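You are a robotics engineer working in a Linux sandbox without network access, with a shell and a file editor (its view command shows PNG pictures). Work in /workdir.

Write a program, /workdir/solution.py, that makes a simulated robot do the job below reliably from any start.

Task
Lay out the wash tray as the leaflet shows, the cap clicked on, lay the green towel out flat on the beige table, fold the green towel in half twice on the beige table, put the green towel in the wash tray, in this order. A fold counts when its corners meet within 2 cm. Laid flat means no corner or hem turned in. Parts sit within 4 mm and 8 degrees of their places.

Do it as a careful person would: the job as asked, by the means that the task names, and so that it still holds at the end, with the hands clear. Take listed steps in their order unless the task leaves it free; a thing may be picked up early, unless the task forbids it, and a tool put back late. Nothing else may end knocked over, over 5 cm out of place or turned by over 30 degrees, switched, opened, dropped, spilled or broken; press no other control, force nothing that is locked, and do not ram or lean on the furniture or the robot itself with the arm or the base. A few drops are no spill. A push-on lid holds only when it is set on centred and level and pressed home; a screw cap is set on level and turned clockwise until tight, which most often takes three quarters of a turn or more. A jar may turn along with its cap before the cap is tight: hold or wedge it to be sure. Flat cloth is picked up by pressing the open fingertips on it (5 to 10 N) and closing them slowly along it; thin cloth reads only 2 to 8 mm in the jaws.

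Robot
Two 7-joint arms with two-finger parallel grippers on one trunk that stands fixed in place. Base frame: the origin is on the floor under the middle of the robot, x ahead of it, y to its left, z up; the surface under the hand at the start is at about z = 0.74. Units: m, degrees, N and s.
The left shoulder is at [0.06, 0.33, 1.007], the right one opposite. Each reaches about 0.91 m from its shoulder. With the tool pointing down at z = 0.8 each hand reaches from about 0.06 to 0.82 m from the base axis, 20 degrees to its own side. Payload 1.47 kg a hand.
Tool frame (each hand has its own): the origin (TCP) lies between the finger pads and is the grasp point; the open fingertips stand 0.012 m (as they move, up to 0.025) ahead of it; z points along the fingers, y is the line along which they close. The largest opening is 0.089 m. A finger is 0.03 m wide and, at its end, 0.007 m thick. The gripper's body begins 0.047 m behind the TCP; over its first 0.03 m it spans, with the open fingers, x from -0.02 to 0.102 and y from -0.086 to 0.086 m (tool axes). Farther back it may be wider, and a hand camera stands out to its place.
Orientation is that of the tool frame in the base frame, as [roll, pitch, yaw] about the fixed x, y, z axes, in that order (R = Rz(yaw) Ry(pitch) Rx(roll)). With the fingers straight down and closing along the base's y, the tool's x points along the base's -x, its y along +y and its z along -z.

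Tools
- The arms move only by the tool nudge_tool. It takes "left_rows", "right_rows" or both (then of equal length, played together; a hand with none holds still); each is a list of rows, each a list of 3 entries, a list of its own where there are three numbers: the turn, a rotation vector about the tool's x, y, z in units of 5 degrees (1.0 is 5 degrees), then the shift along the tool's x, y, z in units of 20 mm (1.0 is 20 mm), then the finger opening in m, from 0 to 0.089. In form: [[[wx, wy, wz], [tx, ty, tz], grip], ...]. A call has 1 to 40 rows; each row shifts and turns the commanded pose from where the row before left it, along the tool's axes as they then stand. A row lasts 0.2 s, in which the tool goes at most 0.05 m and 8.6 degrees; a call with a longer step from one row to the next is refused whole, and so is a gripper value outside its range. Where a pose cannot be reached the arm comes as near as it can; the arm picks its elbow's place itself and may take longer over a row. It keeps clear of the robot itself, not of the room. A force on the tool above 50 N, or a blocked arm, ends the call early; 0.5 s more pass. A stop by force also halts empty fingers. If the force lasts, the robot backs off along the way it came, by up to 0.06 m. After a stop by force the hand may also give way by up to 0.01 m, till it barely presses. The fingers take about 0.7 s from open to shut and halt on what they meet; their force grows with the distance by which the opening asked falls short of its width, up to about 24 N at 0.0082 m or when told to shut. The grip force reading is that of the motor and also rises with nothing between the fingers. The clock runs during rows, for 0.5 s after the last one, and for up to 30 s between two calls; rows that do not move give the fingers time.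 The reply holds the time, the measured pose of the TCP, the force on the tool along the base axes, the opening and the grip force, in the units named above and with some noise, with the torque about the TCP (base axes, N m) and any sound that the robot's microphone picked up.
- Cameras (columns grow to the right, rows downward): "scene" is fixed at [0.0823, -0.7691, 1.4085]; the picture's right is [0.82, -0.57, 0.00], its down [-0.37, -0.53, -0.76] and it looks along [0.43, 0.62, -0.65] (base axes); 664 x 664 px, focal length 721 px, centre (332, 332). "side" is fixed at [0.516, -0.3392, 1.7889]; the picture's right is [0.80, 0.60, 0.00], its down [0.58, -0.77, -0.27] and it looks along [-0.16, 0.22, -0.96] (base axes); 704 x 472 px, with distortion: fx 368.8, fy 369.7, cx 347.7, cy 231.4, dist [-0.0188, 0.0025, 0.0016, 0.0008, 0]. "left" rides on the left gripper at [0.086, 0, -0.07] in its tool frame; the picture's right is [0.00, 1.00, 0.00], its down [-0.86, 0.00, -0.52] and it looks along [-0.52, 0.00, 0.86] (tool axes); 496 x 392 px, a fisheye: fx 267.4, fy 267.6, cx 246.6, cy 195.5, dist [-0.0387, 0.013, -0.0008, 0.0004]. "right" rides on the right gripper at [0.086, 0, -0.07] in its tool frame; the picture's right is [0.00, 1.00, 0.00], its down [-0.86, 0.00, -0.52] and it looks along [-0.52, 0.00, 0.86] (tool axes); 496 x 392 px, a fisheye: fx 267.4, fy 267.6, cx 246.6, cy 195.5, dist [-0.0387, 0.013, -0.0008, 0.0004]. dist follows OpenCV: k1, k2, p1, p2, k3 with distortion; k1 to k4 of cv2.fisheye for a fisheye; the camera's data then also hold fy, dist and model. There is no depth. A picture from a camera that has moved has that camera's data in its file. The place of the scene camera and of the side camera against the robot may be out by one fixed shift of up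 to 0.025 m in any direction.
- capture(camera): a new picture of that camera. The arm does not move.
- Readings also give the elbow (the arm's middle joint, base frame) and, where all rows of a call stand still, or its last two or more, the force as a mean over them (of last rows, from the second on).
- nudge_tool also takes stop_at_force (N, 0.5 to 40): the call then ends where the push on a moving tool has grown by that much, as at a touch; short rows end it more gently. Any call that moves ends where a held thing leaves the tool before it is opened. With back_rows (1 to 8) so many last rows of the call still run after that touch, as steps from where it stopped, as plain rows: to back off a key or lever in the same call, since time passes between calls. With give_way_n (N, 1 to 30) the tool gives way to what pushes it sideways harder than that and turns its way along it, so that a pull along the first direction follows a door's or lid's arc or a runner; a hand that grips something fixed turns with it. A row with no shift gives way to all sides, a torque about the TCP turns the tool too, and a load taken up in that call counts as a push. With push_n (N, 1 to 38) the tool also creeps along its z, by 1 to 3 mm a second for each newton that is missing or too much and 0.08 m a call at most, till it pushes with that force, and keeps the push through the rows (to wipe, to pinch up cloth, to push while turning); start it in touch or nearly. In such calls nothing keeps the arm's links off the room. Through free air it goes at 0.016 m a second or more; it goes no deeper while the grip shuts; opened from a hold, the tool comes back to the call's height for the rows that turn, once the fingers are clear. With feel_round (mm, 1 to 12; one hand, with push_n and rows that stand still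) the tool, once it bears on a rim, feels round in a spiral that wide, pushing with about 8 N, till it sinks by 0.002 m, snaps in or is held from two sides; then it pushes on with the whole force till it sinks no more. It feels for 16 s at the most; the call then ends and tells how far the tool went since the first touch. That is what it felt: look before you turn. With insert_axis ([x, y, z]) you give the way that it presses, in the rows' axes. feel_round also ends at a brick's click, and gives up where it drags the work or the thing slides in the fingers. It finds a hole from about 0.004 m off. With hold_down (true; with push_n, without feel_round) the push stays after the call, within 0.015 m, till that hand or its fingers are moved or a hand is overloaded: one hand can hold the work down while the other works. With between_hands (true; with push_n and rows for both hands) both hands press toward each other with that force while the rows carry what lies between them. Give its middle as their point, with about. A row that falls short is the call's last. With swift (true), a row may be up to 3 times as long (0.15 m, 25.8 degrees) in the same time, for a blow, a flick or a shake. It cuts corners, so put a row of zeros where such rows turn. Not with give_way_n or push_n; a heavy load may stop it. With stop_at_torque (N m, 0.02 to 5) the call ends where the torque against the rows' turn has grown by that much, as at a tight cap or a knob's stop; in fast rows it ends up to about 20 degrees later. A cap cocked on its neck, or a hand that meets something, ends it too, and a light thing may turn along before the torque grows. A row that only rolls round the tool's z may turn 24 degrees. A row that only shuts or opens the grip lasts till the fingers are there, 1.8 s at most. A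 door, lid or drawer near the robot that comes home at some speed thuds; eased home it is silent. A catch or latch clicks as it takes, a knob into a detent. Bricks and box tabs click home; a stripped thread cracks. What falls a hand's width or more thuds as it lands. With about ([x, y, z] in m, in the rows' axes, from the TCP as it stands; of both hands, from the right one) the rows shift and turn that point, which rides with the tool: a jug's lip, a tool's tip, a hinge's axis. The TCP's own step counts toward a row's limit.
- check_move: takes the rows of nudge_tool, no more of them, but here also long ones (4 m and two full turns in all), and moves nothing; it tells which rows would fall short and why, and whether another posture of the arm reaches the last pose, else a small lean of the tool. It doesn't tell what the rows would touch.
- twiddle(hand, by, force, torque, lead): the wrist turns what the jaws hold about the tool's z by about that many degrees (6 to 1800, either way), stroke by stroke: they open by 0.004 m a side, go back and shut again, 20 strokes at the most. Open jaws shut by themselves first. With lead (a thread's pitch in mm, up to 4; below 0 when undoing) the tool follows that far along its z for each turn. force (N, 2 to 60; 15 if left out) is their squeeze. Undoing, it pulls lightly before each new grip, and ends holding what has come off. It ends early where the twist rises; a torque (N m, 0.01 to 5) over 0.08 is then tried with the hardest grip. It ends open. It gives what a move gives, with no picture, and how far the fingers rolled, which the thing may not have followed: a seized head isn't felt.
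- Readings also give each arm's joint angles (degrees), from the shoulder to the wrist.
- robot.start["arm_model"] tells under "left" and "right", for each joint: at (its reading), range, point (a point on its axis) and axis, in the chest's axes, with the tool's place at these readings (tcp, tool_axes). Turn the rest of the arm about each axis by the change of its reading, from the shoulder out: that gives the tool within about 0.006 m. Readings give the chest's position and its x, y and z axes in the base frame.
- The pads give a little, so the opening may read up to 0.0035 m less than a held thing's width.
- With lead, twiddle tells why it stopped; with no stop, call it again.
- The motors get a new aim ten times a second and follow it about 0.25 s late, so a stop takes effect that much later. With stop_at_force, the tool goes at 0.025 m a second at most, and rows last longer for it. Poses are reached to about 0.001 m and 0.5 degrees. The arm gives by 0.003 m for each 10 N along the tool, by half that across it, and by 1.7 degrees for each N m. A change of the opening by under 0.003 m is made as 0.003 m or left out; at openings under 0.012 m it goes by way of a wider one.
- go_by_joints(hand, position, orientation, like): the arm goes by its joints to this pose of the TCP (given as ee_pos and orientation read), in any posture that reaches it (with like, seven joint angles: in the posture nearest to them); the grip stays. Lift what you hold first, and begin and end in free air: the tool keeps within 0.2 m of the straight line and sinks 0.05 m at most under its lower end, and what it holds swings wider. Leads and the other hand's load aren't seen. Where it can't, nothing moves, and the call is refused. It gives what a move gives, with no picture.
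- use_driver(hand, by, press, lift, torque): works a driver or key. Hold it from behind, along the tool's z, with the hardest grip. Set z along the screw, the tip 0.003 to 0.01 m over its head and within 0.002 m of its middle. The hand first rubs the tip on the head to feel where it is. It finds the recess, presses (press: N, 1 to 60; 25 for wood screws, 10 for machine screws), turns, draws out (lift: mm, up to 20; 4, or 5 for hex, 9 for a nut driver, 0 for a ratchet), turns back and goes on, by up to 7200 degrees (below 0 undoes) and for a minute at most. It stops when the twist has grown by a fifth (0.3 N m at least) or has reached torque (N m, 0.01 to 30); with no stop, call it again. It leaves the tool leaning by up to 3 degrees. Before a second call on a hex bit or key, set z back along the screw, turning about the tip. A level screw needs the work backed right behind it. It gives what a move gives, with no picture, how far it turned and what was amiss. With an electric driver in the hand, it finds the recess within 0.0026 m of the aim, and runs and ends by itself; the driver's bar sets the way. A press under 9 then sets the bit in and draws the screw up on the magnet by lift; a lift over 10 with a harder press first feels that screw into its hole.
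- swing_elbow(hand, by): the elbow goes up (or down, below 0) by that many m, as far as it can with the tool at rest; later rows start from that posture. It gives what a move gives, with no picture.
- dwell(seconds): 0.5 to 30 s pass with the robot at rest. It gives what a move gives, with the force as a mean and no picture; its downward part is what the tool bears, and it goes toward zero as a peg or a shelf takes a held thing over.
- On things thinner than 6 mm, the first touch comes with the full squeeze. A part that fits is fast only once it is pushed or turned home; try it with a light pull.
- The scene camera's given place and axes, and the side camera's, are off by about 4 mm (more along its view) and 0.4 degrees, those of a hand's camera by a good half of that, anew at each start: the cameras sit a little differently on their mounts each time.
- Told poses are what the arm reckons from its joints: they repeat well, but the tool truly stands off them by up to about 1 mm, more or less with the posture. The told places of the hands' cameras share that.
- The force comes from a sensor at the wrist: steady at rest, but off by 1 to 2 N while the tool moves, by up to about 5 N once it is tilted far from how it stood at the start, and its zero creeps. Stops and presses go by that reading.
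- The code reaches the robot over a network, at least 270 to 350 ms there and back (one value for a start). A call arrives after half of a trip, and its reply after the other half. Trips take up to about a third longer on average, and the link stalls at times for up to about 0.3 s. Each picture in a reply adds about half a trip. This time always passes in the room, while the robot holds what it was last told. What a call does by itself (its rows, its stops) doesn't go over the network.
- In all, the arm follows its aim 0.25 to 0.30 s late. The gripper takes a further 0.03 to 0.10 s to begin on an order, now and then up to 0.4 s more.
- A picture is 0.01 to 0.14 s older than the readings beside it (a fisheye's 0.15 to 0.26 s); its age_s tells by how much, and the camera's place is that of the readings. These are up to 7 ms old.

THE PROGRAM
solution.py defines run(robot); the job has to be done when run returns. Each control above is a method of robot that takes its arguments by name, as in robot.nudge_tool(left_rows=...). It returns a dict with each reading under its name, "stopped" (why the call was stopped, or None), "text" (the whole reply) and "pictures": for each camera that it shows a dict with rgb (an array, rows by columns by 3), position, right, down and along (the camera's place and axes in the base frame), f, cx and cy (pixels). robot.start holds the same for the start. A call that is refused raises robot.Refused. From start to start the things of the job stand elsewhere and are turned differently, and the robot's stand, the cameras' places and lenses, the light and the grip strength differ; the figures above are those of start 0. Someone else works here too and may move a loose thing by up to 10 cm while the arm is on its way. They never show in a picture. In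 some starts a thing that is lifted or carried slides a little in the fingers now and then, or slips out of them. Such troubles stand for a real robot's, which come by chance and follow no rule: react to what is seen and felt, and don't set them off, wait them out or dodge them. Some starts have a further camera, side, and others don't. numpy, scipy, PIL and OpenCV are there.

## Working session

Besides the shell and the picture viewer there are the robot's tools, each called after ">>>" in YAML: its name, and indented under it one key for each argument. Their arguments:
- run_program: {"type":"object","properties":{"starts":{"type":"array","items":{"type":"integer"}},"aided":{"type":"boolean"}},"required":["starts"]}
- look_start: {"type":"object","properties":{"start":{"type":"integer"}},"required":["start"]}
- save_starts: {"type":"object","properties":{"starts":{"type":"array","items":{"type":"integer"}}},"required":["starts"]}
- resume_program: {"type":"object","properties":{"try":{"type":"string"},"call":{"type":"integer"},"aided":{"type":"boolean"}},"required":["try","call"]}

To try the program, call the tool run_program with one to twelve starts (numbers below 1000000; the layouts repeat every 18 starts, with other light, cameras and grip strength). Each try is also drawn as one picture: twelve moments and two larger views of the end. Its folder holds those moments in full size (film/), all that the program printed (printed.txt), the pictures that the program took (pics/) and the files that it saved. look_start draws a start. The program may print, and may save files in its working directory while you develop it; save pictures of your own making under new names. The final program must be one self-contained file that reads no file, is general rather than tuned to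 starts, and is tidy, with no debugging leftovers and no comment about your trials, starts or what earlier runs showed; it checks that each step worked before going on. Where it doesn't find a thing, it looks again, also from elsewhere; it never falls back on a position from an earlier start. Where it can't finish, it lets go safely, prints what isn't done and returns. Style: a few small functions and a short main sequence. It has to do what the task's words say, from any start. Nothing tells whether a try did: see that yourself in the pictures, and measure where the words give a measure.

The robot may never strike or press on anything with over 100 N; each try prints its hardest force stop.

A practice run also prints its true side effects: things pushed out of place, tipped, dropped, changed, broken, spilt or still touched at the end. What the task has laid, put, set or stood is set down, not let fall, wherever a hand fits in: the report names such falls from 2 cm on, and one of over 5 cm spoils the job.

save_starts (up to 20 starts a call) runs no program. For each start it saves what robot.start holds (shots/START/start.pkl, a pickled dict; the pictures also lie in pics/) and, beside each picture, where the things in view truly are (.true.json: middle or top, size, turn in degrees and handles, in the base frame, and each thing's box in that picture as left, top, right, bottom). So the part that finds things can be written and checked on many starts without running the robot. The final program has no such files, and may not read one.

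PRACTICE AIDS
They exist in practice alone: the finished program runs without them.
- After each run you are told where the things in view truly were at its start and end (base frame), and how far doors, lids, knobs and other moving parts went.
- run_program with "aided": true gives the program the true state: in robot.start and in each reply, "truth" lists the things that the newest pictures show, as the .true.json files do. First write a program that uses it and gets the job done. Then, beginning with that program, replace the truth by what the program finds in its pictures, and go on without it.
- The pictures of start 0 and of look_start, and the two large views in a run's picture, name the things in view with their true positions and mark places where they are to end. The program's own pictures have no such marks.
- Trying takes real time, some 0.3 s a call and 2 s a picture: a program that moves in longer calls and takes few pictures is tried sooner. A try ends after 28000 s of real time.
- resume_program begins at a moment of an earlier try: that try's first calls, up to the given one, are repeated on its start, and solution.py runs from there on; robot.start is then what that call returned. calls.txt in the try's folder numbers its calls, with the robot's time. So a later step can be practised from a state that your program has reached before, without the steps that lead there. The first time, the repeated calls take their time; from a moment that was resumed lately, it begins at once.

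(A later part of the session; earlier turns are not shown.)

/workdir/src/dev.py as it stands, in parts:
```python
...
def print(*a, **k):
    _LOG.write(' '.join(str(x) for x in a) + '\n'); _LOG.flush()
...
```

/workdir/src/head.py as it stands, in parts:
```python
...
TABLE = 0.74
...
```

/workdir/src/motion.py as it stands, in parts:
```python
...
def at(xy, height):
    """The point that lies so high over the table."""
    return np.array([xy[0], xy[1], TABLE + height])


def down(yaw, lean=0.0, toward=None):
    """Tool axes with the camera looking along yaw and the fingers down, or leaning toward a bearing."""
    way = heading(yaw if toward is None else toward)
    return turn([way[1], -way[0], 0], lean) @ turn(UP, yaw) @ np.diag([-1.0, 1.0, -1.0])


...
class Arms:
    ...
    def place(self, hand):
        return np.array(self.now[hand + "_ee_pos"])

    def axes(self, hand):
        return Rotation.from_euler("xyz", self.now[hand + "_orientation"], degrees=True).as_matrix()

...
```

>>> run_program:
  starts: [1,13,16]
  aided: true

```text
start 1: the program ran to its end; ended at 80 s after 53 calls; force stops 0; side effects: none; picture: runs/005_start1/film.png
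truly, at the start (base frame, m): white soap dish middle [0.642, 0.023, 0.749], turned 74.0 degrees; pink soap middle [0.459, -0.102, 0.753], turned 81.0 degrees; orange hand scrubber middle [0.56, 0.141, 0.755], turned -57.0 degrees; yellow lotion bottle middle [0.648, 0.251, 0.793], turned 127.0 degrees; white push cap middle [0.715, 0.157, 0.751], turned 91.0 degrees; green towel middle [0.351, 0.096, 0.763], its own corners [[0.359, 0.08, 0.743], [0.294, -0.009, 0.751], [0.319, 0.169, 0.762], [0.471, 0.053, 0.743]], 25% lying open; beige table top [0.547, 0.233, 0.74], turned 90.0 degrees; wash tray top [0.351, -0.34, 0.746], turned 90.0 degrees; pink fridge bottle middle [0.445, 0.31, 0.815], turned 90.0 degrees; pink fridge bottle middle [0.54, 0.31, 0.815], turned 90.0 degrees; pink fridge bottle middle [0.54, 0.4, 0.815], turned 90.0 degrees; steel brush cup middle [0.35, 0.3, 0.77], turned -90.0 degrees; wash tray middle [0.395, -0.34, 0.754], turned -90.0 degrees; small yellow funnel middle [0.445, 0.4, 0.775], turned 90.0 degrees; small yellow funnel middle [0.35, 0.39, 0.775], turned 90.0 degrees; short bottle brush middle [0.272, 0.345, 0.806], turned -90.0 degrees
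truly, at the end (base frame, m): white soap dish middle [0.642, 0.023, 0.749], turned 74.0 degrees; pink soap middle [0.459, -0.102, 0.753], turned 81.0 degrees; orange hand scrubber middle [0.56, 0.141, 0.755], turned -57.0 degrees; yellow lotion bottle middle [0.648, 0.251, 0.793], turned 127.0 degrees; white push cap middle [0.715, 0.157, 0.751], turned 91.0 degrees; green towel middle [0.351, 0.096, 0.763], its own corners [[0.359, 0.08, 0.743], [0.294, -0.009, 0.751], [0.319, 0.169, 0.762], [0.471, 0.053, 0.743]], 25% lying open; beige table top [0.547, 0.233, 0.74], turned 90.0 degrees; wash tray top [0.351, -0.34, 0.746], turned 90.0 degrees; pink fridge bottle middle [0.445, 0.31, 0.815], turned 90.0 degrees; pink fridge bottle middle [0.54, 0.31, 0.815], turned 90.0 degrees; steel brush cup middle [0.35, 0.3, 0.77], turned -90.0 degrees; short bottle brush middle [0.272, 0.345, 0.806], turned -90.0 degrees; pink fridge bottle middle [0.54, 0.4, 0.815], turned 90.0 degrees; small yellow funnel middle [0.35, 0.39, 0.775], turned 90.0 degrees; small yellow funnel middle [0.445, 0.4, 0.775], turned 90.0 degrees; wash tray middle [0.395, -0.34, 0.754], turned -90.0 degrees

start 13: the program ran to its end; ended at 101 s after 65 calls; force stops 0; side effects: none; picture: runs/005_start13/film.png
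truly, at the start (base frame, m): white soap dish middle [0.419, -0.151, 0.749], turned -121.0 degrees; pink soap middle [0.588, 0.092, 0.753], turned 10.0 degrees; orange hand scrubber middle [0.679, 0.201, 0.755], turned -15.0 degrees; yellow lotion bottle middle [0.621, -0.044, 0.793], turned 78.0 degrees; white push cap middle [0.713, -0.026, 0.751], turned 136.0 degrees; green towel middle [0.362, 0.037, 0.764], its own corners [[0.355, 0.019, 0.743], [0.259, -0.024, 0.75], [0.39, 0.126, 0.743], [0.437, -0.068, 0.744]], 25% lying open; beige table top [0.547, 0.183, 0.74], turned 90.0 degrees; wash tray top [0.351, -0.39, 0.746], turned 90.0 degrees; pink fridge bottle middle [0.445, 0.26, 0.815], turned 90.0 degrees; wash tray leaflet middle [0.721, -0.345, 0.873], turned -93.0 degrees; pink fridge bottle middle [0.54, 0.26, 0.815], turned 90.0 degrees; wash tray middle [0.395, -0.39, 0.754], turned -90.0 degrees; pink fridge bottle middle [0.54, 0.35, 0.815], turned 90.0 degrees; steel brush cup middle [0.35, 0.25, 0.77], turned -90.0 degrees; short bottle brush middle [0.272, 0.295, 0.806], turned -90.0 degrees; small yellow funnel middle [0.445, 0.35, 0.775], turned 90.0 degrees
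truly, at the end (base frame, m): white soap dish middle [0.419, -0.151, 0.749], turned -121.0 degrees; pink soap middle [0.588, 0.092, 0.753], turned 10.0 degrees; orange hand scrubber middle [0.679, 0.201, 0.755], turned -15.0 degrees; yellow lotion bottle middle [0.621, -0.044, 0.793], turned 78.0 degrees; white push cap middle [0.713, -0.026, 0.751], turned 136.0 degrees; green towel middle [0.362, 0.037, 0.764], its own corners [[0.355, 0.019, 0.743], [0.259, -0.024, 0.75], [0.39, 0.126, 0.743], [0.437, -0.068, 0.744]], 25% lying open; beige table top [0.547, 0.183, 0.74], turned 90.0 degrees; wash tray top [0.351, -0.39, 0.746], turned 90.0 degrees; pink fridge bottle middle [0.445, 0.26, 0.815], turned 90.0 degrees; pink fridge bottle middle [0.54, 0.26, 0.815], turned 90.0 degrees; steel brush cup middle [0.35, 0.25, 0.77], turned -90.0 degrees; pink fridge bottle middle [0.54, 0.35, 0.815], turned 90.0 degrees; short bottle brush middle [0.272, 0.295, 0.806], turned -90.0 degrees; small yellow funnel middle [0.445, 0.35, 0.775], turned 90.0 degrees; small yellow funnel middle [0.35, 0.34, 0.775], turned 90.0 degrees; black funnel peg middle [0.295, 0.425, 0.795], turned -90.0 degrees

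start 16: the program ran to its end; ended at 103 s after 65 calls; force stops 0; side effects: none; picture: runs/005_start16/film.png
truly, at the start (base frame, m): white soap dish middle [0.442, -0.108, 0.749], turned -32.0 degrees; pink soap middle [0.567, -0.047, 0.753], turned 43.0 degrees; orange hand scrubber middle [0.739, 0.038, 0.755], turned -80.0 degrees; yellow lotion bottle middle [0.502, 0.183, 0.793], turned 4.0 degrees; white push cap middle [0.67, 0.219, 0.751], turned -155.0 degrees; green towel middle [0.352, 0.04, 0.766], its own corners [[0.343, 0.029, 0.743], [0.275, -0.041, 0.75], [0.377, 0.127, 0.743], [0.444, -0.034, 0.743]], 23% lying open; beige table top [0.547, 0.183, 0.74], turned 90.0 degrees; wash tray top [0.351, -0.39, 0.746], turned 90.0 degrees; pink fridge bottle middle [0.445, 0.26, 0.815], turned 90.0 degrees; pink fridge bottle middle [0.54, 0.26, 0.815], turned 90.0 degrees; pink fridge bottle middle [0.54, 0.35, 0.815], turned 90.0 degrees; steel brush cup middle [0.35, 0.25, 0.77], turned -90.0 degrees; short bottle brush middle [0.272, 0.295, 0.806], turned -90.0 degrees; small yellow funnel middle [0.445, 0.35, 0.775], turned 90.0 degrees; small yellow funnel middle [0.35, 0.34, 0.775], turned 90.0 degrees; wash tray middle [0.395, -0.39, 0.754], turned -90.0 degrees
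truly, at the end (base frame, m): white soap dish middle [0.442, -0.108, 0.749], turned -32.0 degrees; pink soap middle [0.567, -0.047, 0.753], turned 43.0 degrees; orange hand scrubber middle [0.739, 0.038, 0.755], turned -80.0 degrees; yellow lotion bottle middle [0.502, 0.183, 0.793], turned 4.0 degrees; white push cap middle [0.67, 0.219, 0.751], turned -155.0 degrees; green towel middle [0.352, 0.04, 0.766], its own corners [[0.343, 0.029, 0.743], [0.275, -0.041, 0.75], [0.377, 0.127, 0.743], [0.444, -0.034, 0.743]], 23% lying open; beige table top [0.547, 0.183, 0.74], turned 90.0 degrees; wash tray top [0.351, -0.39, 0.746], turned 90.0 degrees; pink fridge bottle middle [0.445, 0.26, 0.815], turned 90.0 degrees; pink fridge bottle middle [0.54, 0.26, 0.815], turned 90.0 degrees; steel brush cup middle [0.35, 0.25, 0.77], turned -90.0 degrees; pink fridge bottle middle [0.54, 0.35, 0.815], turned 90.0 degrees; short bottle brush middle [0.272, 0.295, 0.806], turned -90.0 degrees; small yellow funnel middle [0.445, 0.35, 0.775], turned 90.0 degrees; small yellow funnel middle [0.35, 0.34, 0.775], turned 90.0 degrees; black funnel peg middle [0.295, 0.425, 0.795], turned -90.0 degrees
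```

```bash
cd /workdir; cut -c1-190 runs/005_start1/log.txt | grep -v capture | head -40
```

```text
  #1 2.2 go_by  l [0.4001, 0.3004, 1.0802] F[0.0, -0.3, -0.1] g88.7/0 q[-2, -8, 0, 106, 11, 104, -152] 
True [  -3.4097   -8.1133    0.      106.3389   11.2463  104.1396 -152.8099]
  #2 5.0 go_by  r [0.4194, -0.3188, 0.9794] F[-0.1, -0.1, -0.1] g88.7/0 q[-3, -12, -1, 127, 9, 77, -142] 
like [  -4.3889  -12.4381    0.      126.7631    9.9438   77.3544 -142.568 ] True
  #4 7.2 go_by  r [0.441, -0.3092, 0.9796] F[-0.2, -0.1, 0.0] g88.7/0 q[-6, -16, 1, 132, 16, 66, -102] 
like [  -5.2922  -16.672     0.      132.6316   16.3435   66.3302 -102.1936] True
  #6 10.6 go_by  r [0.4708, -0.34, 0.9798] F[0.3, 0.0, -0.1] g88.7/0 q[-1, -22, 0, 141, 0, 46, -1] 
like [ -1.5631 -22.414    0.     141.5747   0.5662  45.8326  -1.906 ] True
  #8 14.0 go_by  r [0.4407, -0.3701, 0.9799] F[0.1, 0.2, 0.0] g88.7/0 q[0, -17, 2, 133, -16, 65, 99] 
like [  2.2469 -16.9913   0.     133.085  -16.5188  65.4242  99.3553] True
  #10 15.8 go_by  r [0.5008, -0.3396, 0.9494] F[0.0, 0.2, 0.0] g88.7/0 q[0, -4, -1, 124, 0, 59, 89] 
  #11 17.1 nudge  r [0.5011, -0.3399, 0.87] F[0.2, -0.1, -0.1] g88.7/0 q[0, 2, -1, 131, 0, 46, 88] 
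  #13 20.6 nudge  r [0.5019, -0.3398, 0.8707] F[0.2, 0.1, -0.1] g88.7/0 q[-1, 2, 0, 131, 0, 45, -1] 
  #15 24.0 nudge  r [0.5003, -0.3404, 0.8697] F[-0.1, 0.0, -0.2] g88.7/0 q[-3, 2, 1, 131, 0, 46, -91] 
  #17 26.5 nudge  r [0.5011, -0.3398, 0.8694] F[0.2, -0.1, -0.2] g88.7/0 q[-4, 2, 2, 131, 0, 46, -141] 
  #19 28.5 nudge  r [0.5004, -0.3401, 1.0193] F[0.4, 0.0, 0.2] g88.7/0 q[-3, -7, 2, 116, 0, 70, -141] 
white soap dish
  #20 31.2 go_by  r [0.6415, 0.0228, 0.9798] F[0.0, 0.0, 0.0] g88.7/0 q[30, 50, 1, 39, -1, 89, -118] 
  #21 32.4 nudge  r [0.6419, 0.0227, 0.9309] F[-0.5, -0.4, 0.5] g88.7/0 q[30, 48, 1, 51, -1, 79, -118] 
  #23 34.1 nudge  r [0.6425, 0.0229, 0.9784] F[0.4, 0.2, -0.2] g88.7/0 q[30, 52, 2, 37, -1, 90, -118] 
  #24 36.3 go_by  r [0.6418, 0.0231, 0.9793] F[0.1, -0.1, -0.1] g88.7/0 q[31, 51, 0, 37, 0, 90, -58] 
  #25 37.5 nudge  r [0.6419, 0.0228, 0.9309] F[0.2, 0.0, 0.1] g88.7/0 q[30, 48, 0, 51, 0, 80, -58] 
  #27 39.1 nudge  r [0.6429, 0.0235, 0.9794] F[0.1, -0.1, -0.5] g88.7/0 q[30, 52, 1, 36, 0, 90, -58] 
  #28 42.5 go_by  r [0.6419, 0.0231, 0.9802] F[-0.4, -0.1, 0.2] g88.7/0 q[31, 51, 0, 37, 0, 90, 61] 
  #29 43.7 nudge  r [0.6416, 0.023, 0.9306] F[0.0, 0.3, 0.7] g88.7/0 q[31, 48, -1, 52, 0, 79, 60] 
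  #31 45.5 nudge  r [0.6424, 0.0227, 0.9785] F[0.2, 0.2, 0.4] g88.7/0 q[31, 51, 0, 37, 0, 90, 60] 
pink soap
  #32 50.1 go_by  r [0.4589, -0.102, 0.9799] F[0.0, 0.0, 0.2] g88.7/0 q[26, -2, 3, 117, 0, 65, -120] 
  #33 51.3 nudge  r [0.4598, -0.1017, 0.9309] F[0.0, -0.2, 0.2] g88.7/0 q[26, 0, 3, 122, 0, 57, -120] 
  #35 53.0 nudge  r [0.4583, -0.1025, 0.9791] F[0.3, 0.0, -0.5] g88.7/0 q[25, -2, 3, 117, 0, 64, -120] 
  #36 55.1 go_by  r [0.4587, -0.1022, 0.9796] F[0.1, -0.2, 0.0] g88.7/0 q[24, -2, 5, 117, 0, 65, -60] 
  #37 56.4 nudge  r [0.4597, -0.1017, 0.9306] F[0.0, 0.0, 0.2] g88.7/0 q[24, 0, 5, 122, 0, 57, -60] 
  #39 58.0 nudge  r [0.459, -0.1024, 0.9796] F[0.0, -0.4, -0.5] g88.7/0 q[24, -2, 5, 117, 0, 64, -60] 
  #40 61.3 go_by  r [0.4592, -0.1022, 0.98] F[0.0, 0.1, 0.0] g88.7/0 q[21, -2, 8, 117, 0, 65, 59] 
  #41 62.6 nudge  r [0.4593, -0.1018, 0.9299] F[-0.6, -0.4, -0.1] g88.7/0 q[21, 0, 8, 122, 0, 56, 59] 
  #43 64.2 nudge  r [0.4583, -0.1029, 0.9797] F[0.1, 0.1, -0.6] g88.7/0 q[21, -2, 8, 117, 0, 64, 59] 
orange hand scrubber
yellow lotion bottle
white push cap
  #44 66.3 go_by  r [0.4205, -0.1199, 1.05] F[-0.1, -1.0, -0.5] g88.7/0 q[7, -20, 0, 135, 54, 69, 74] 
```

```bash
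cd /workdir; cat > src/cam.py <<'E'
# ---------------------------------------------------------------- pictures

class View:
    """A picture of a hand's fisheye camera, with its geometry."""

    def __init__(self, picture):
        self.rgb = picture["rgb"]
        self.place = np.array(picture["position"], float)
        self.axes = np.array([picture["right"], picture["down"], picture["along"]], float).T
        self.focal = np.array([picture["f"], picture["fy"]])
        self.centre = np.array([picture["cx"], picture["cy"]])
        self.lens = np.r_[picture["dist"][::-1], 1.0]

    def pixels(self, points):
        local = (points - self.place) @ self.axes
        radius = np.hypot(local[..., 0], local[..., 1]) + 1e-12
        angle = np.minimum(np.arctan2(radius, local[..., 2]), 1.5)
        return self.centre + self.focal * local[..., :2] * (angle * np.polyval(self.lens, angle ** 2) / radius)[..., None]

    def rays(self, pixels):
        flat = (np.asarray(pixels, float) - self.centre) / self.focal
        radius = np.linalg.norm(flat, axis=-1) + 1e-12
        angle = radius
        for _ in range(5):
            angle = radius / np.polyval(self.lens, angle ** 2)
        return np.concatenate([flat * (np.sin(angle) / radius)[..., None], np.cos(angle)[..., None]], -1) @ self.axes.T

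    def ground(self, pixels, height=0.0):
        """Where the rays of these pixels come down to a height over the table."""
        rays = self.rays(pixels)
        return self.place + rays * ((TABLE + height - self.place[2]) / np.minimum(rays[..., 2], -1e-3))[..., None]
E
cat > lib.py <<'E'
import pickle, glob, sys, json, time
for f in ['head','motion','cam']: exec(open(f'/workdir/src/{f}.py').read())
np.set_printoptions(precision=4, suppress=True, linewidth=200)
def load(run,n):
    r=pickle.load(open(glob.glob(f'/workdir/runs/{run}/cap{n:03d}.pkl')[0],'rb')); return r
def view(r): return View(list(r['pictures'].values())[0])
def ortho(v,x0,x1,y0,y1,h,res):
    xs=np.arange(x1,x0,-res); ys=np.arange(y1,y0,-res)
    P=np.stack([*np.meshgrid(xs,ys,indexing='ij'),np.full((len(xs),len(ys)),TABLE+h)],-1)
    px=v.pixels(P).astype(np.float32)
    return cv2.remap(np.ascontiguousarray(v.rgb[:,:,::-1]),px[...,0],px[...,1],cv2.INTER_CUBIC)
def tile(ims,cols,out):
    H=max(i.shape[0] for i in ims); W=max(i.shape[1] for i in ims)
    ims=[np.pad(i,((0,H-i.shape[0]),(0,W-i.shape[1]),(0,0))) for i in ims]
    while len(ims)%cols: ims.append(ims[0]*0)
    cv2.imwrite(out,np.vstack([np.hstack(ims[i:i+cols]) for i in range(0,len(ims),cols)]))
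E
ls runs/005_start1/*.pkl | xargs -n1 basename | tr '\n' ' '; python3 - <<'E'
exec(open('/workdir/lib.py').read())
ims=[]
for n in (47,50,53):
    r=load('005_start1',n); v=view(r); p=np.array(r['left_ee_pos']); R=Rotation.from_euler('xyz',r['left_orientation'],degrees=True).as_matrix()
    # vertical plane through the TCP facing the camera
    ax=0 if n==47 else 1
    us=np.arange(-0.15,0.15,0.0006); zs=np.arange(-0.28,0.04,0.0006)
    P=p+us[None,:,None]*R[:,ax]+zs[:,None,None]*R[:,2]
    px=v.pixels(P).astype(np.float32); im=cv2.remap(np.ascontiguousarray(v.rgb[:,:,::-1]),px[...,0],px[...,1],cv2.INTER_CUBIC)
    for u in np.arange(-0.14,0.15,0.02): cv2.line(im,(int((u+.15)/.0006),0),(int((u+.15)/.0006),600),(0,0,255) if abs(u)<1e-6 else (0,200,200),1)
    for z in np.arange(-0.28,0.04,0.02): cv2.line(im,(0,int((z+.28)/.0006)),(600,int((z+.28)/.0006)),(0,0,255) if abs(z)<1e-6 else (0,200,200),1)
    ims.append(im); print(v.place,p)
tile(ims,3,'v/a.png')
ims=[ortho(view(load('005_start1',n)),0.44,0.57,-0.50,-0.18,0.028,0.0004) for n in (12,14,16,18)]
tile(ims,2,'v/b.png')
E
```

```text
cap003.pkl cap005.pkl cap007.pkl cap009.pkl cap012.pkl cap014.pkl cap016.pkl cap018.pkl cap022.pkl cap026.pkl cap030.pkl cap034.pkl cap038.pkl cap042.pkl cap047.pkl cap050.pkl cap053.pkl Traceback (most recent call last):
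  File "<stdin>", line 4, in <module>
KeyError: 'left_ee_pos'
```

View /workdir/v/a.png

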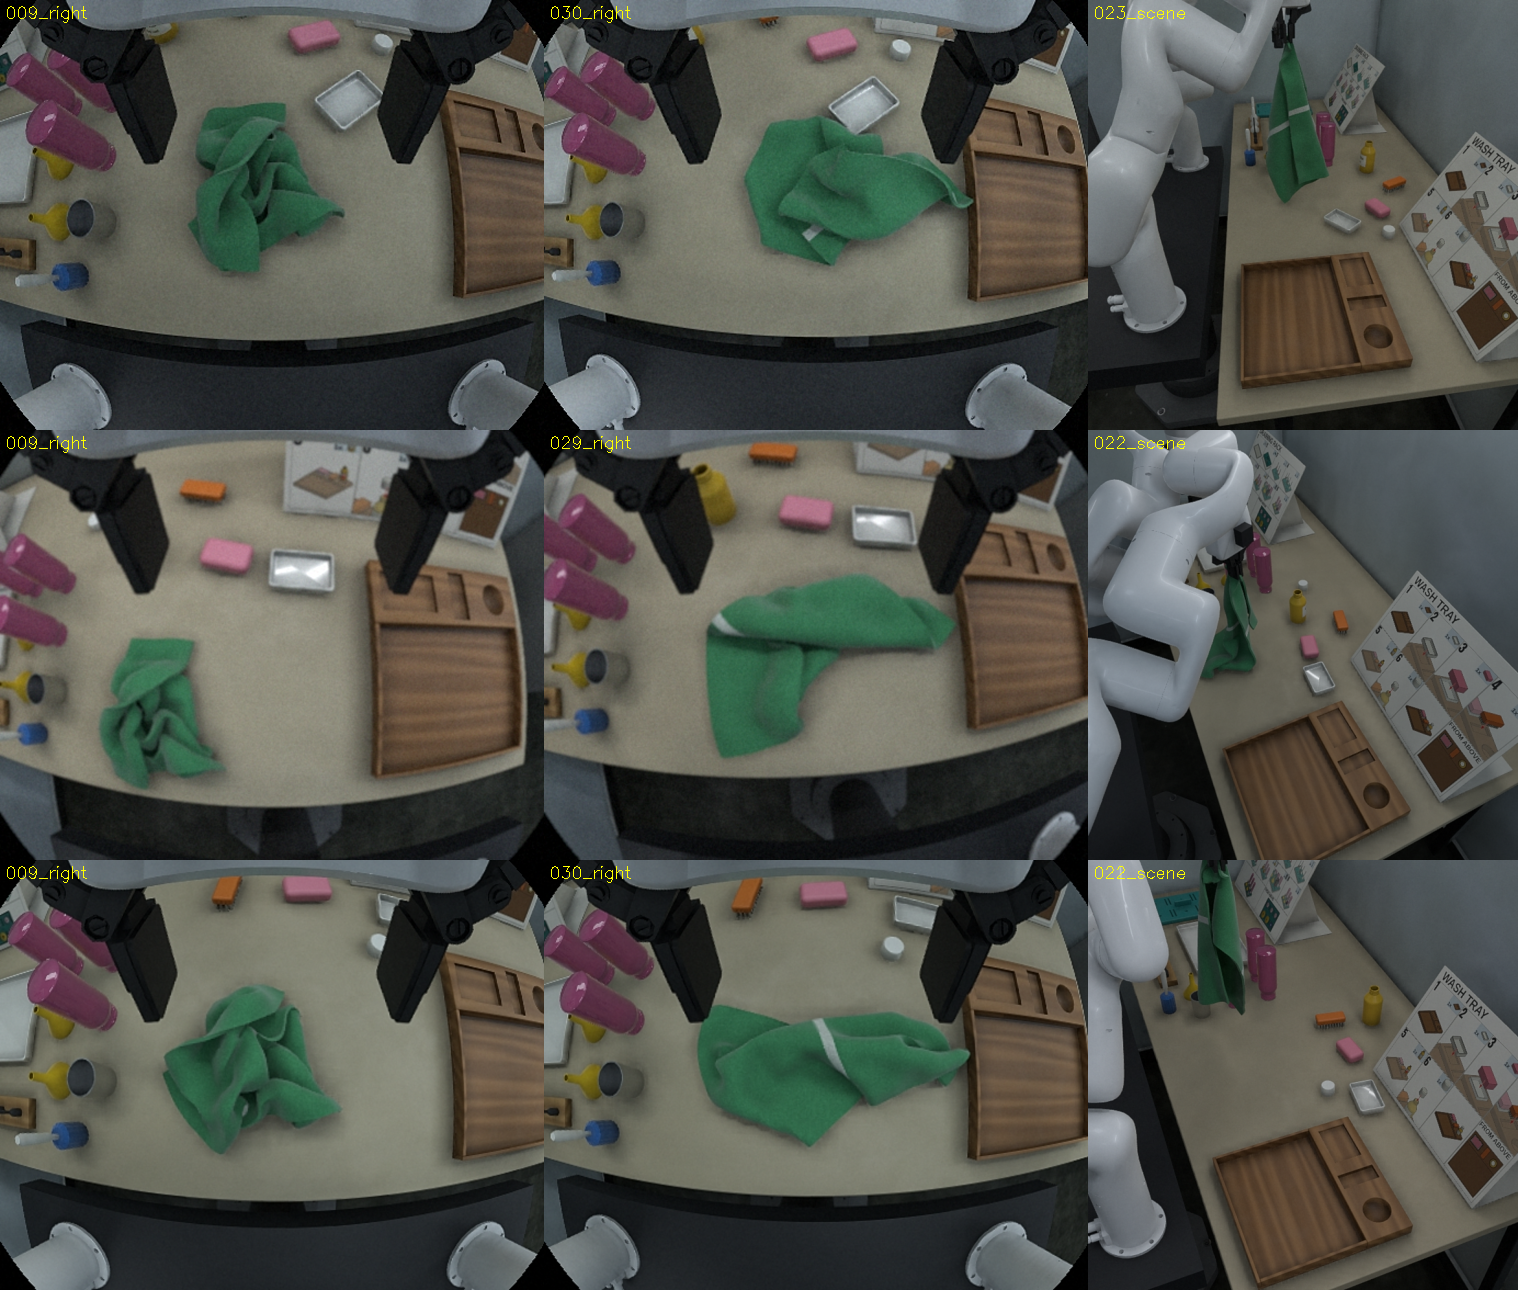

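View /workdir/v/b.png

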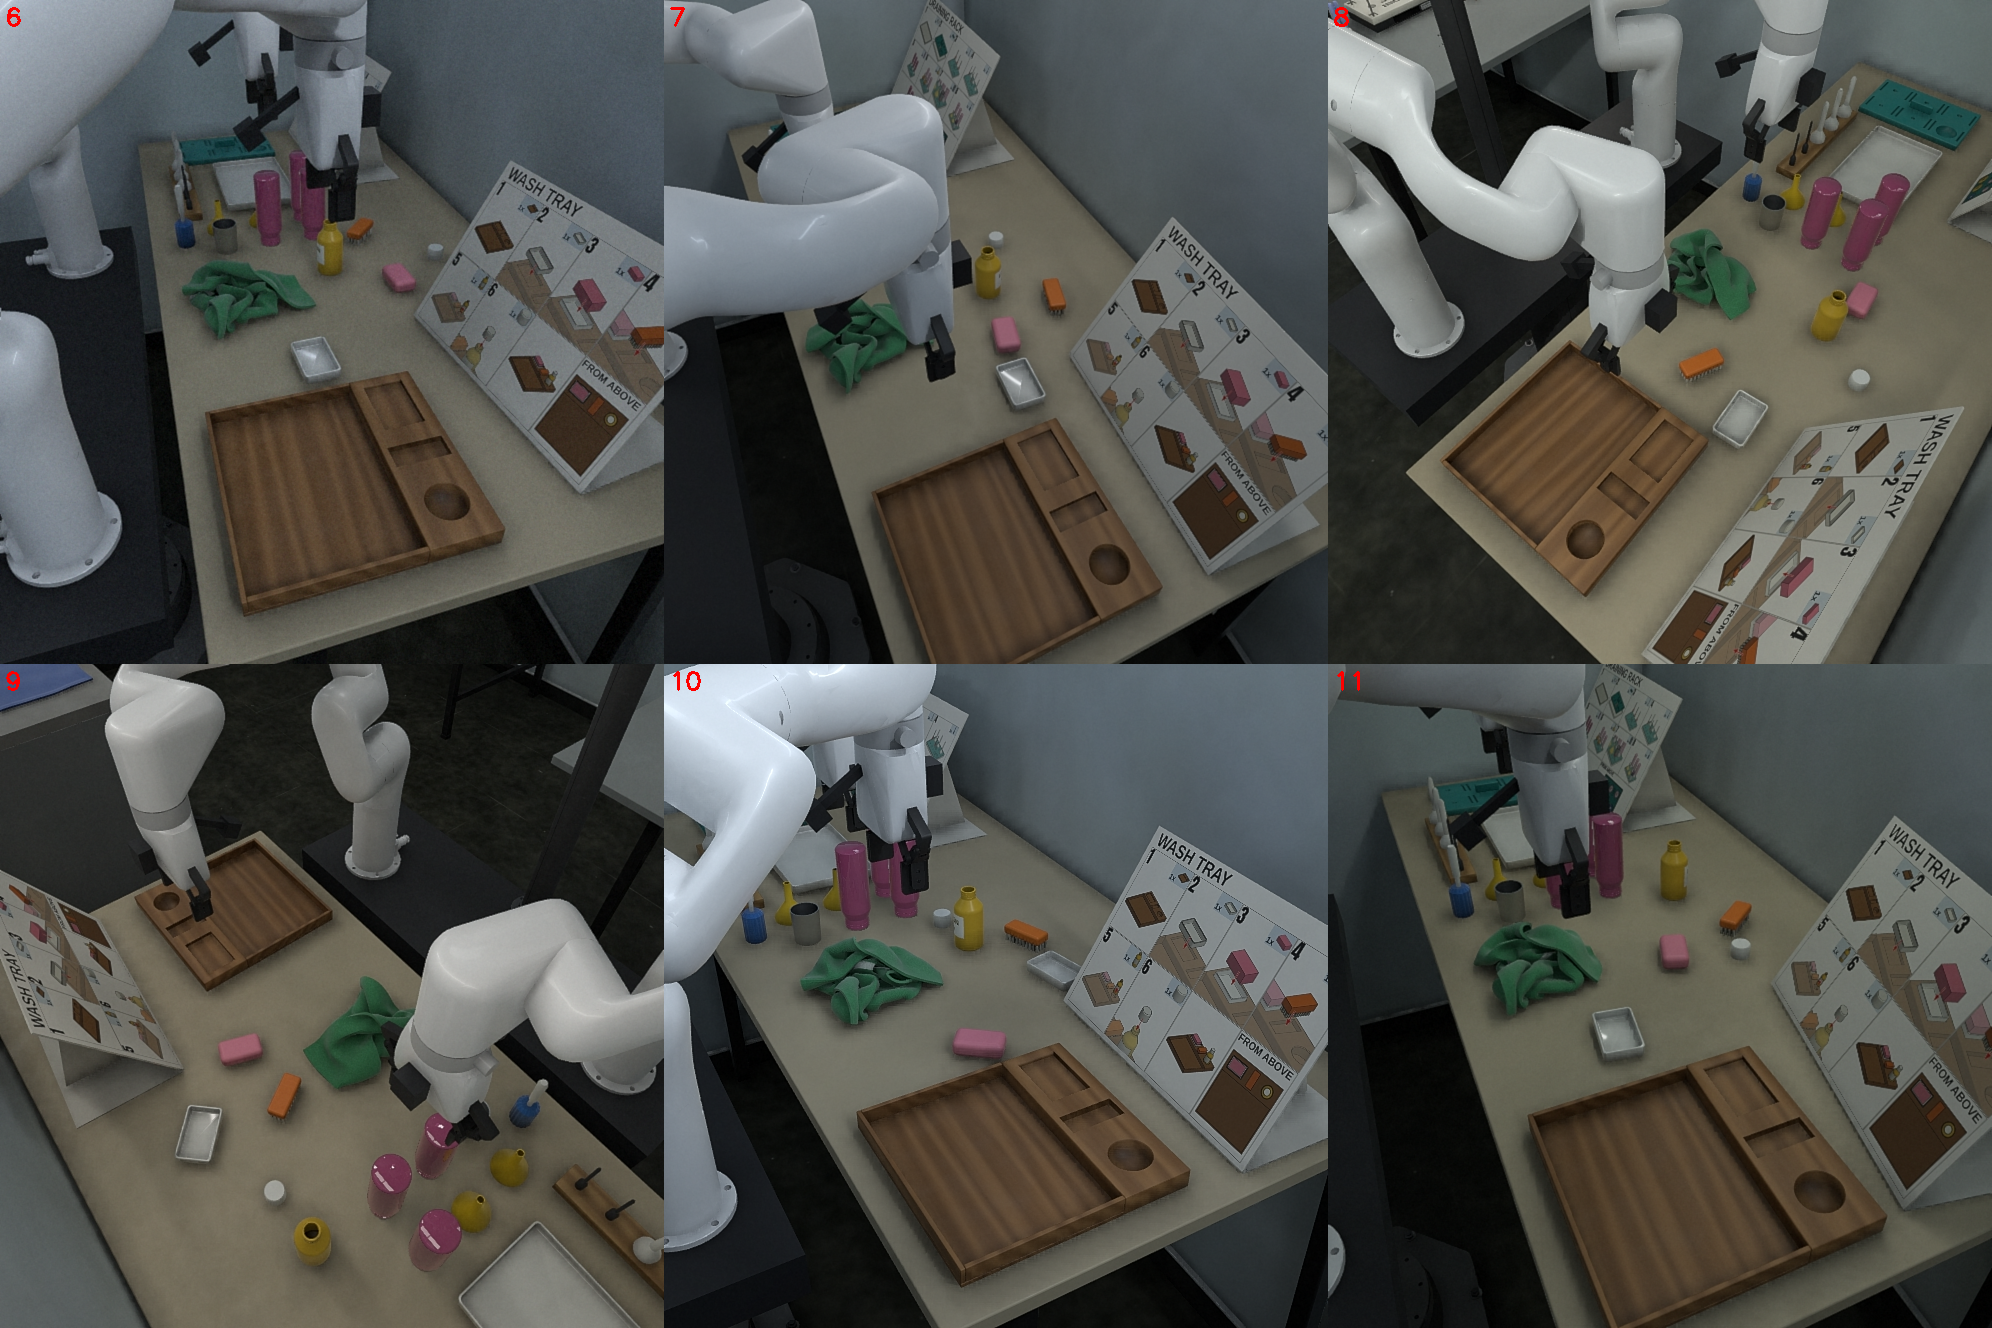

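```bash
cd /workdir; rm v/*.png; tail -9 runs/005_start1/log.txt | cut -c1-150; python3 - <<'E'
exec(open('/workdir/lib.py').read())
ims=[]
for n,yaw in ((47,180),(50,90),(53,90)):
    r=load('005_start1',n); v=view(r); p=np.array([0.42,0.14,0.93]); R=down(yaw)
    ax=0 if n==47 else 1
    us=np.arange(-0.15,0.15,0.0008); zs=np.arange(-0.28,0.04,0.0008)
    P=p+us[None,:,None]*R[:,ax]+zs[:,None,None]*R[:,2]
    px=v.pixels(P).astype(np.float32); im=cv2.remap(np.ascontiguousarray(v.rgb[:,:,::-1]),px[...,0],px[...,1],cv2.INTER_CUBIC)
    for u in np.arange(-0.14,0.15,0.02): cv2.line(im,(int((u+.15)/.0008),0),(int((u+.15)/.0008),600),(0,0,255) if abs(u)<1e-6 else (0,200,200),1)
    for z in np.arange(-0.28,0.04,0.02): cv2.line(im,(0,int((z+.28)/.0008)),(600,int((z+.28)/.0008)),(0,0,255) if abs(z)<1e-6 else (0,200,200),1)
    ims.append(im)
print(r.keys(),v.place)
tile(ims,3,'v/a.png')
ims=[ortho(view(load('005_start1',n)),0.44,0.57,-0.50,-0.18,0.028,0.0005) for n in (12,14,16,18)]
tile(ims,2,'v/b.png')
a=cv2.imread('v/a.png'); b=cv2.imread('v/b.png'); cv2.imwrite('v/a.png',np.vstack([np.pad(a,((0,0),(0,b.shape[1]-a.shape[1]),(0,0))),b]))
E
```

```text
  #45 70.8 go_by  l [0.4203, 0.1397, 0.9298] F[-0.1, -0.3, 0.4] g88.7/0 q[25, -9, 2, 133, 0, 55, 27] 
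  #46 71.9 nudge  l [0.4203, 0.1398, 0.9299] F[-0.13, -0.04, 0.46] g88.7/0 q[25, -9, 2, 133, 0, 55, 27] 
  #47 capture right
  #48 75.1 go_by  l [0.4203, 0.1398, 0.93] F[-0.1, -0.1, 0.6] g88.7/0 q[31, -9, -3, 133, 0, 56, -61] 
  #49 76.1 nudge  l [0.4202, 0.1402, 0.9299] F[0.05, -0.2, 0.52] g88.7/0 q[31, -9, -3, 133, 0, 55, -61] 
  #50 capture right
  #51 77.5 go_by  l [0.4202, 0.1402, 0.9299] F[0.1, -0.2, 0.4] g88.7/0 q[31, -9, -3, 133, 0, 55, -61] 
  #52 78.9 nudge  l [0.4202, 0.1402, 0.9299] F[0.07, -0.14, 0.51] g39.9/0 q[31, -9, -3, 133, 0, 55, -61] 
  #53 capture right
dict_keys(['stopped', 'taken', 'truth', 'pictures']) [ 0.4203 -0.2288  1.0295]
```

View /workdir/v/a.png

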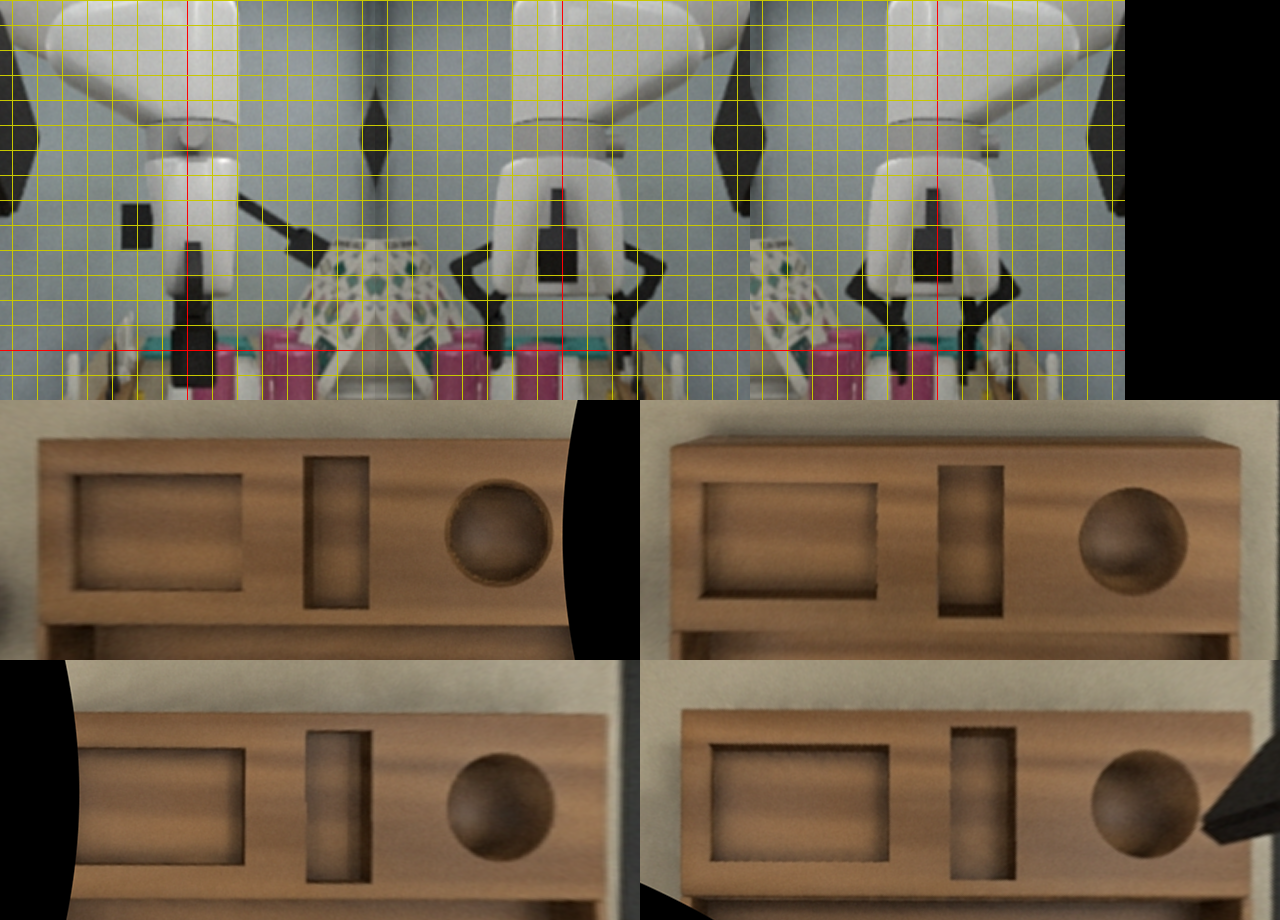

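```bash
cd /workdir
python3 - <<'E'
exec(open('/workdir/lib.py').read())
from collections import defaultdict
D=defaultdict(list)
def chroma(rgb):
    f=np.log(cv2.GaussianBlur(rgb.astype(np.float32),(0,0),1.0)+4)
    return np.stack([f[...,0]-f[...,1],f[...,2]-f[...,1],f.mean(-1)],-1)
for s in range(18):
    d=pickle.load(open(f'shots/{s}/start.pkl','rb'))
    for cam in ('left','right'):
        v=View(d['pictures'][cam]); c=chroma(v.rgb)
        T=json.load(open(f'shots/{s}/pics/000_{cam}.true.json'))['things']
        tb=[t for t in T if t['name']=='beige table'][0]['top']
        g=np.array([at((x,y),0) for x in np.arange(tb[0]-0.3,tb[0]+0.2,0.01) for y in np.arange(tb[1]-0.4,tb[1]+0.0,0.01)])
        px=v.pixels(g).round().astype(int); ok=(px[:,0]>30)&(px[:,0]<466)&(px[:,1]>5)&(px[:,1]<225)
        if ok.sum()<300: continue
        t0=np.median(c[px[ok,1],px[ok,0]],0); D['table'].append(t0)
        for t in T:
            p=np.array(t.get('centre',t.get('top')),float)
            if t['name']=='beige table': continue
            if 'foot_top_z' in t and 'bottle' not in t['name']: p[2]=t['foot_top_z'][1]-0.003
            if 'lotion' in t['name']: p[2]=0.82
            if 'dish' in t['name']: p[2]=0.745
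            u=v.pixels(p).round().astype(int)
            if 20<u[0]<476 and 5<u[1]<235 or (175<u[0]<320 and 5<u[1]<320): D[t['name']].append(c[u[1],u[0]]-t0)
for k,v in D.items():
    v=np.array(v); print('%-22s'%k,len(v),np.percentile(v,[5,50,95],axis=0).T.round(2).tolist())
for run in ('005_start1','005_start13','005_start16'):
    for f in sorted(glob.glob(f'runs/{run}/cap*.pkl'))[:14:2]:
        v=view(pickle.load(open(f,'rb'))); c=chroma(v.rgb).reshape(-1,3)
        m=(c[:,0]>-0.05)&(c[:,0]<0.17)&(c[:,1]<-0.12)&(c[:,1]>-0.4)&(c[:,2]>4.3)
        print(np.median(c[m],0).round(2),end='')
    print()
E
```

```text
table                  36 [[-0.04, 0.01, 0.07], [-0.19, -0.13, -0.09], [4.62, 4.86, 5.05]]
white soap dish        33 [[-0.06, -0.05, -0.04], [0.12, 0.13, 0.15], [0.23, 0.33, 0.53]]
pink soap              27 [[0.34, 0.4, 0.43], [0.26, 0.29, 0.3], [0.03, 0.13, 0.22]]
orange hand scrubber   26 [[0.46, 0.5, 0.54], [-0.68, -0.55, -0.39], [-0.42, -0.26, -0.17]]
green towel            35 [[-0.75, -0.64, -0.35], [-0.22, -0.15, -0.01], [-1.31, -0.69, -0.45]]
pink fridge bottle     54 [[0.48, 0.58, 0.64], [0.34, 0.43, 0.51], [-0.66, -0.52, -0.3]]
steel brush cup        18 [[-0.11, -0.09, -0.07], [0.17, 0.18, 0.2], [-0.89, -0.72, -0.49]]
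small yellow funnel    33 [[0.12, 0.17, 0.22], [-1.82, -1.42, -1.08], [-1.64, -1.35, -0.91]]
white push cap         22 [[-0.07, -0.06, -0.05], [0.12, 0.13, 0.14], [0.25, 0.37, 0.45]]
wash tray              29 [[0.18, 0.2, 0.22], [-0.14, -0.11, -0.05], [-0.42, -0.32, -0.18]]
yellow lotion bottle   17 [[0.11, 0.13, 0.14], [-0.95, -0.84, -0.68], [-0.66, -0.46, -0.07]]
short bottle brush     11 [[-0.09, -0.08, -0.05], [0.12, 0.14, 0.17], [-0.18, 0.04, 0.13]]
black funnel peg       4 [[-0.06, -0.0, 0.13], [-0.14, 0.08, 0.16], [-1.21, -0.91, -0.66]]
[ 0.07 -0.18  4.97][ 0.07 -0.18  4.91][ 0.07 -0.18  4.89][ 0.07 -0.18  4.94][ 0.07 -0.18  4.9 ][ 0.07 -0.18  4.84][ 0.06 -0.18  5.01]
[ 0.04 -0.17  4.93][ 0.04 -0.17  4.95][ 0.04 -0.17  4.94][ 0.04 -0.17  4.82][ 0.04 -0.17  4.84][ 0.04 -0.17  4.89][ 0.03 -0.16  4.81]
[ 0.02 -0.15  4.68][ 0.02 -0.15  4.76][ 0.02 -0.15  4.63][ 0.02 -0.14  4.71][ 0.01 -0.15  4.67][ 0.01 -0.15  4.72][ 0.01 -0.14  4.73]
```

```bash
cd /workdir; python3 - <<'E'
exec(open('/workdir/lib.py').read())
ims=[]
def crop(run,n,name,S=70,out=300):
    r=load(run,n); v=view(r); t=[t for t in r['truth'] if t['name']==name][0]
    u=v.pixels(np.array(t['centre'])); M=np.array([[-out/S,0,out/2+u[0]*out/S],[0,-out/S,out/2+u[1]*out/S]])
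    return cv2.warpAffine(np.ascontiguousarray(v.rgb[:,:,::-1]),M,(out,out),flags=cv2.INTER_CUBIC)
import re
for run in ('005_start13','005_start16'):
    name=None
    for l in open(f'runs/{run}/log.txt'):
        if l.strip() in ('white soap dish','pink soap','orange hand scrubber','yellow lotion bottle','white push cap'): name=l.strip(); k=0
        m=re.match(r'  #(\d+) capture',l)
        if m and name and k<1+(name=='yellow lotion bottle'):
            try: ims.append(crop(run,int(m[1]),name,130 if 'cap' not in name else 70,260)); k+=1
            except IndexError: pass
im=cv2.imread('runs/002_start0/pics/009_right.png')[::-1,::-1]
ims.append(cv2.resize(im[25:115,195:285],(260,260),interpolation=cv2.INTER_CUBIC))
im=cv2.imread('runs/002_start0/pics/004_right.png')[::-1,::-1]
ims.append(cv2.resize(im[175:295,100:280],(260,173),interpolation=cv2.INTER_CUBIC))
tile(ims,6,'v/a.png')
E
```

```text
(no output)
```

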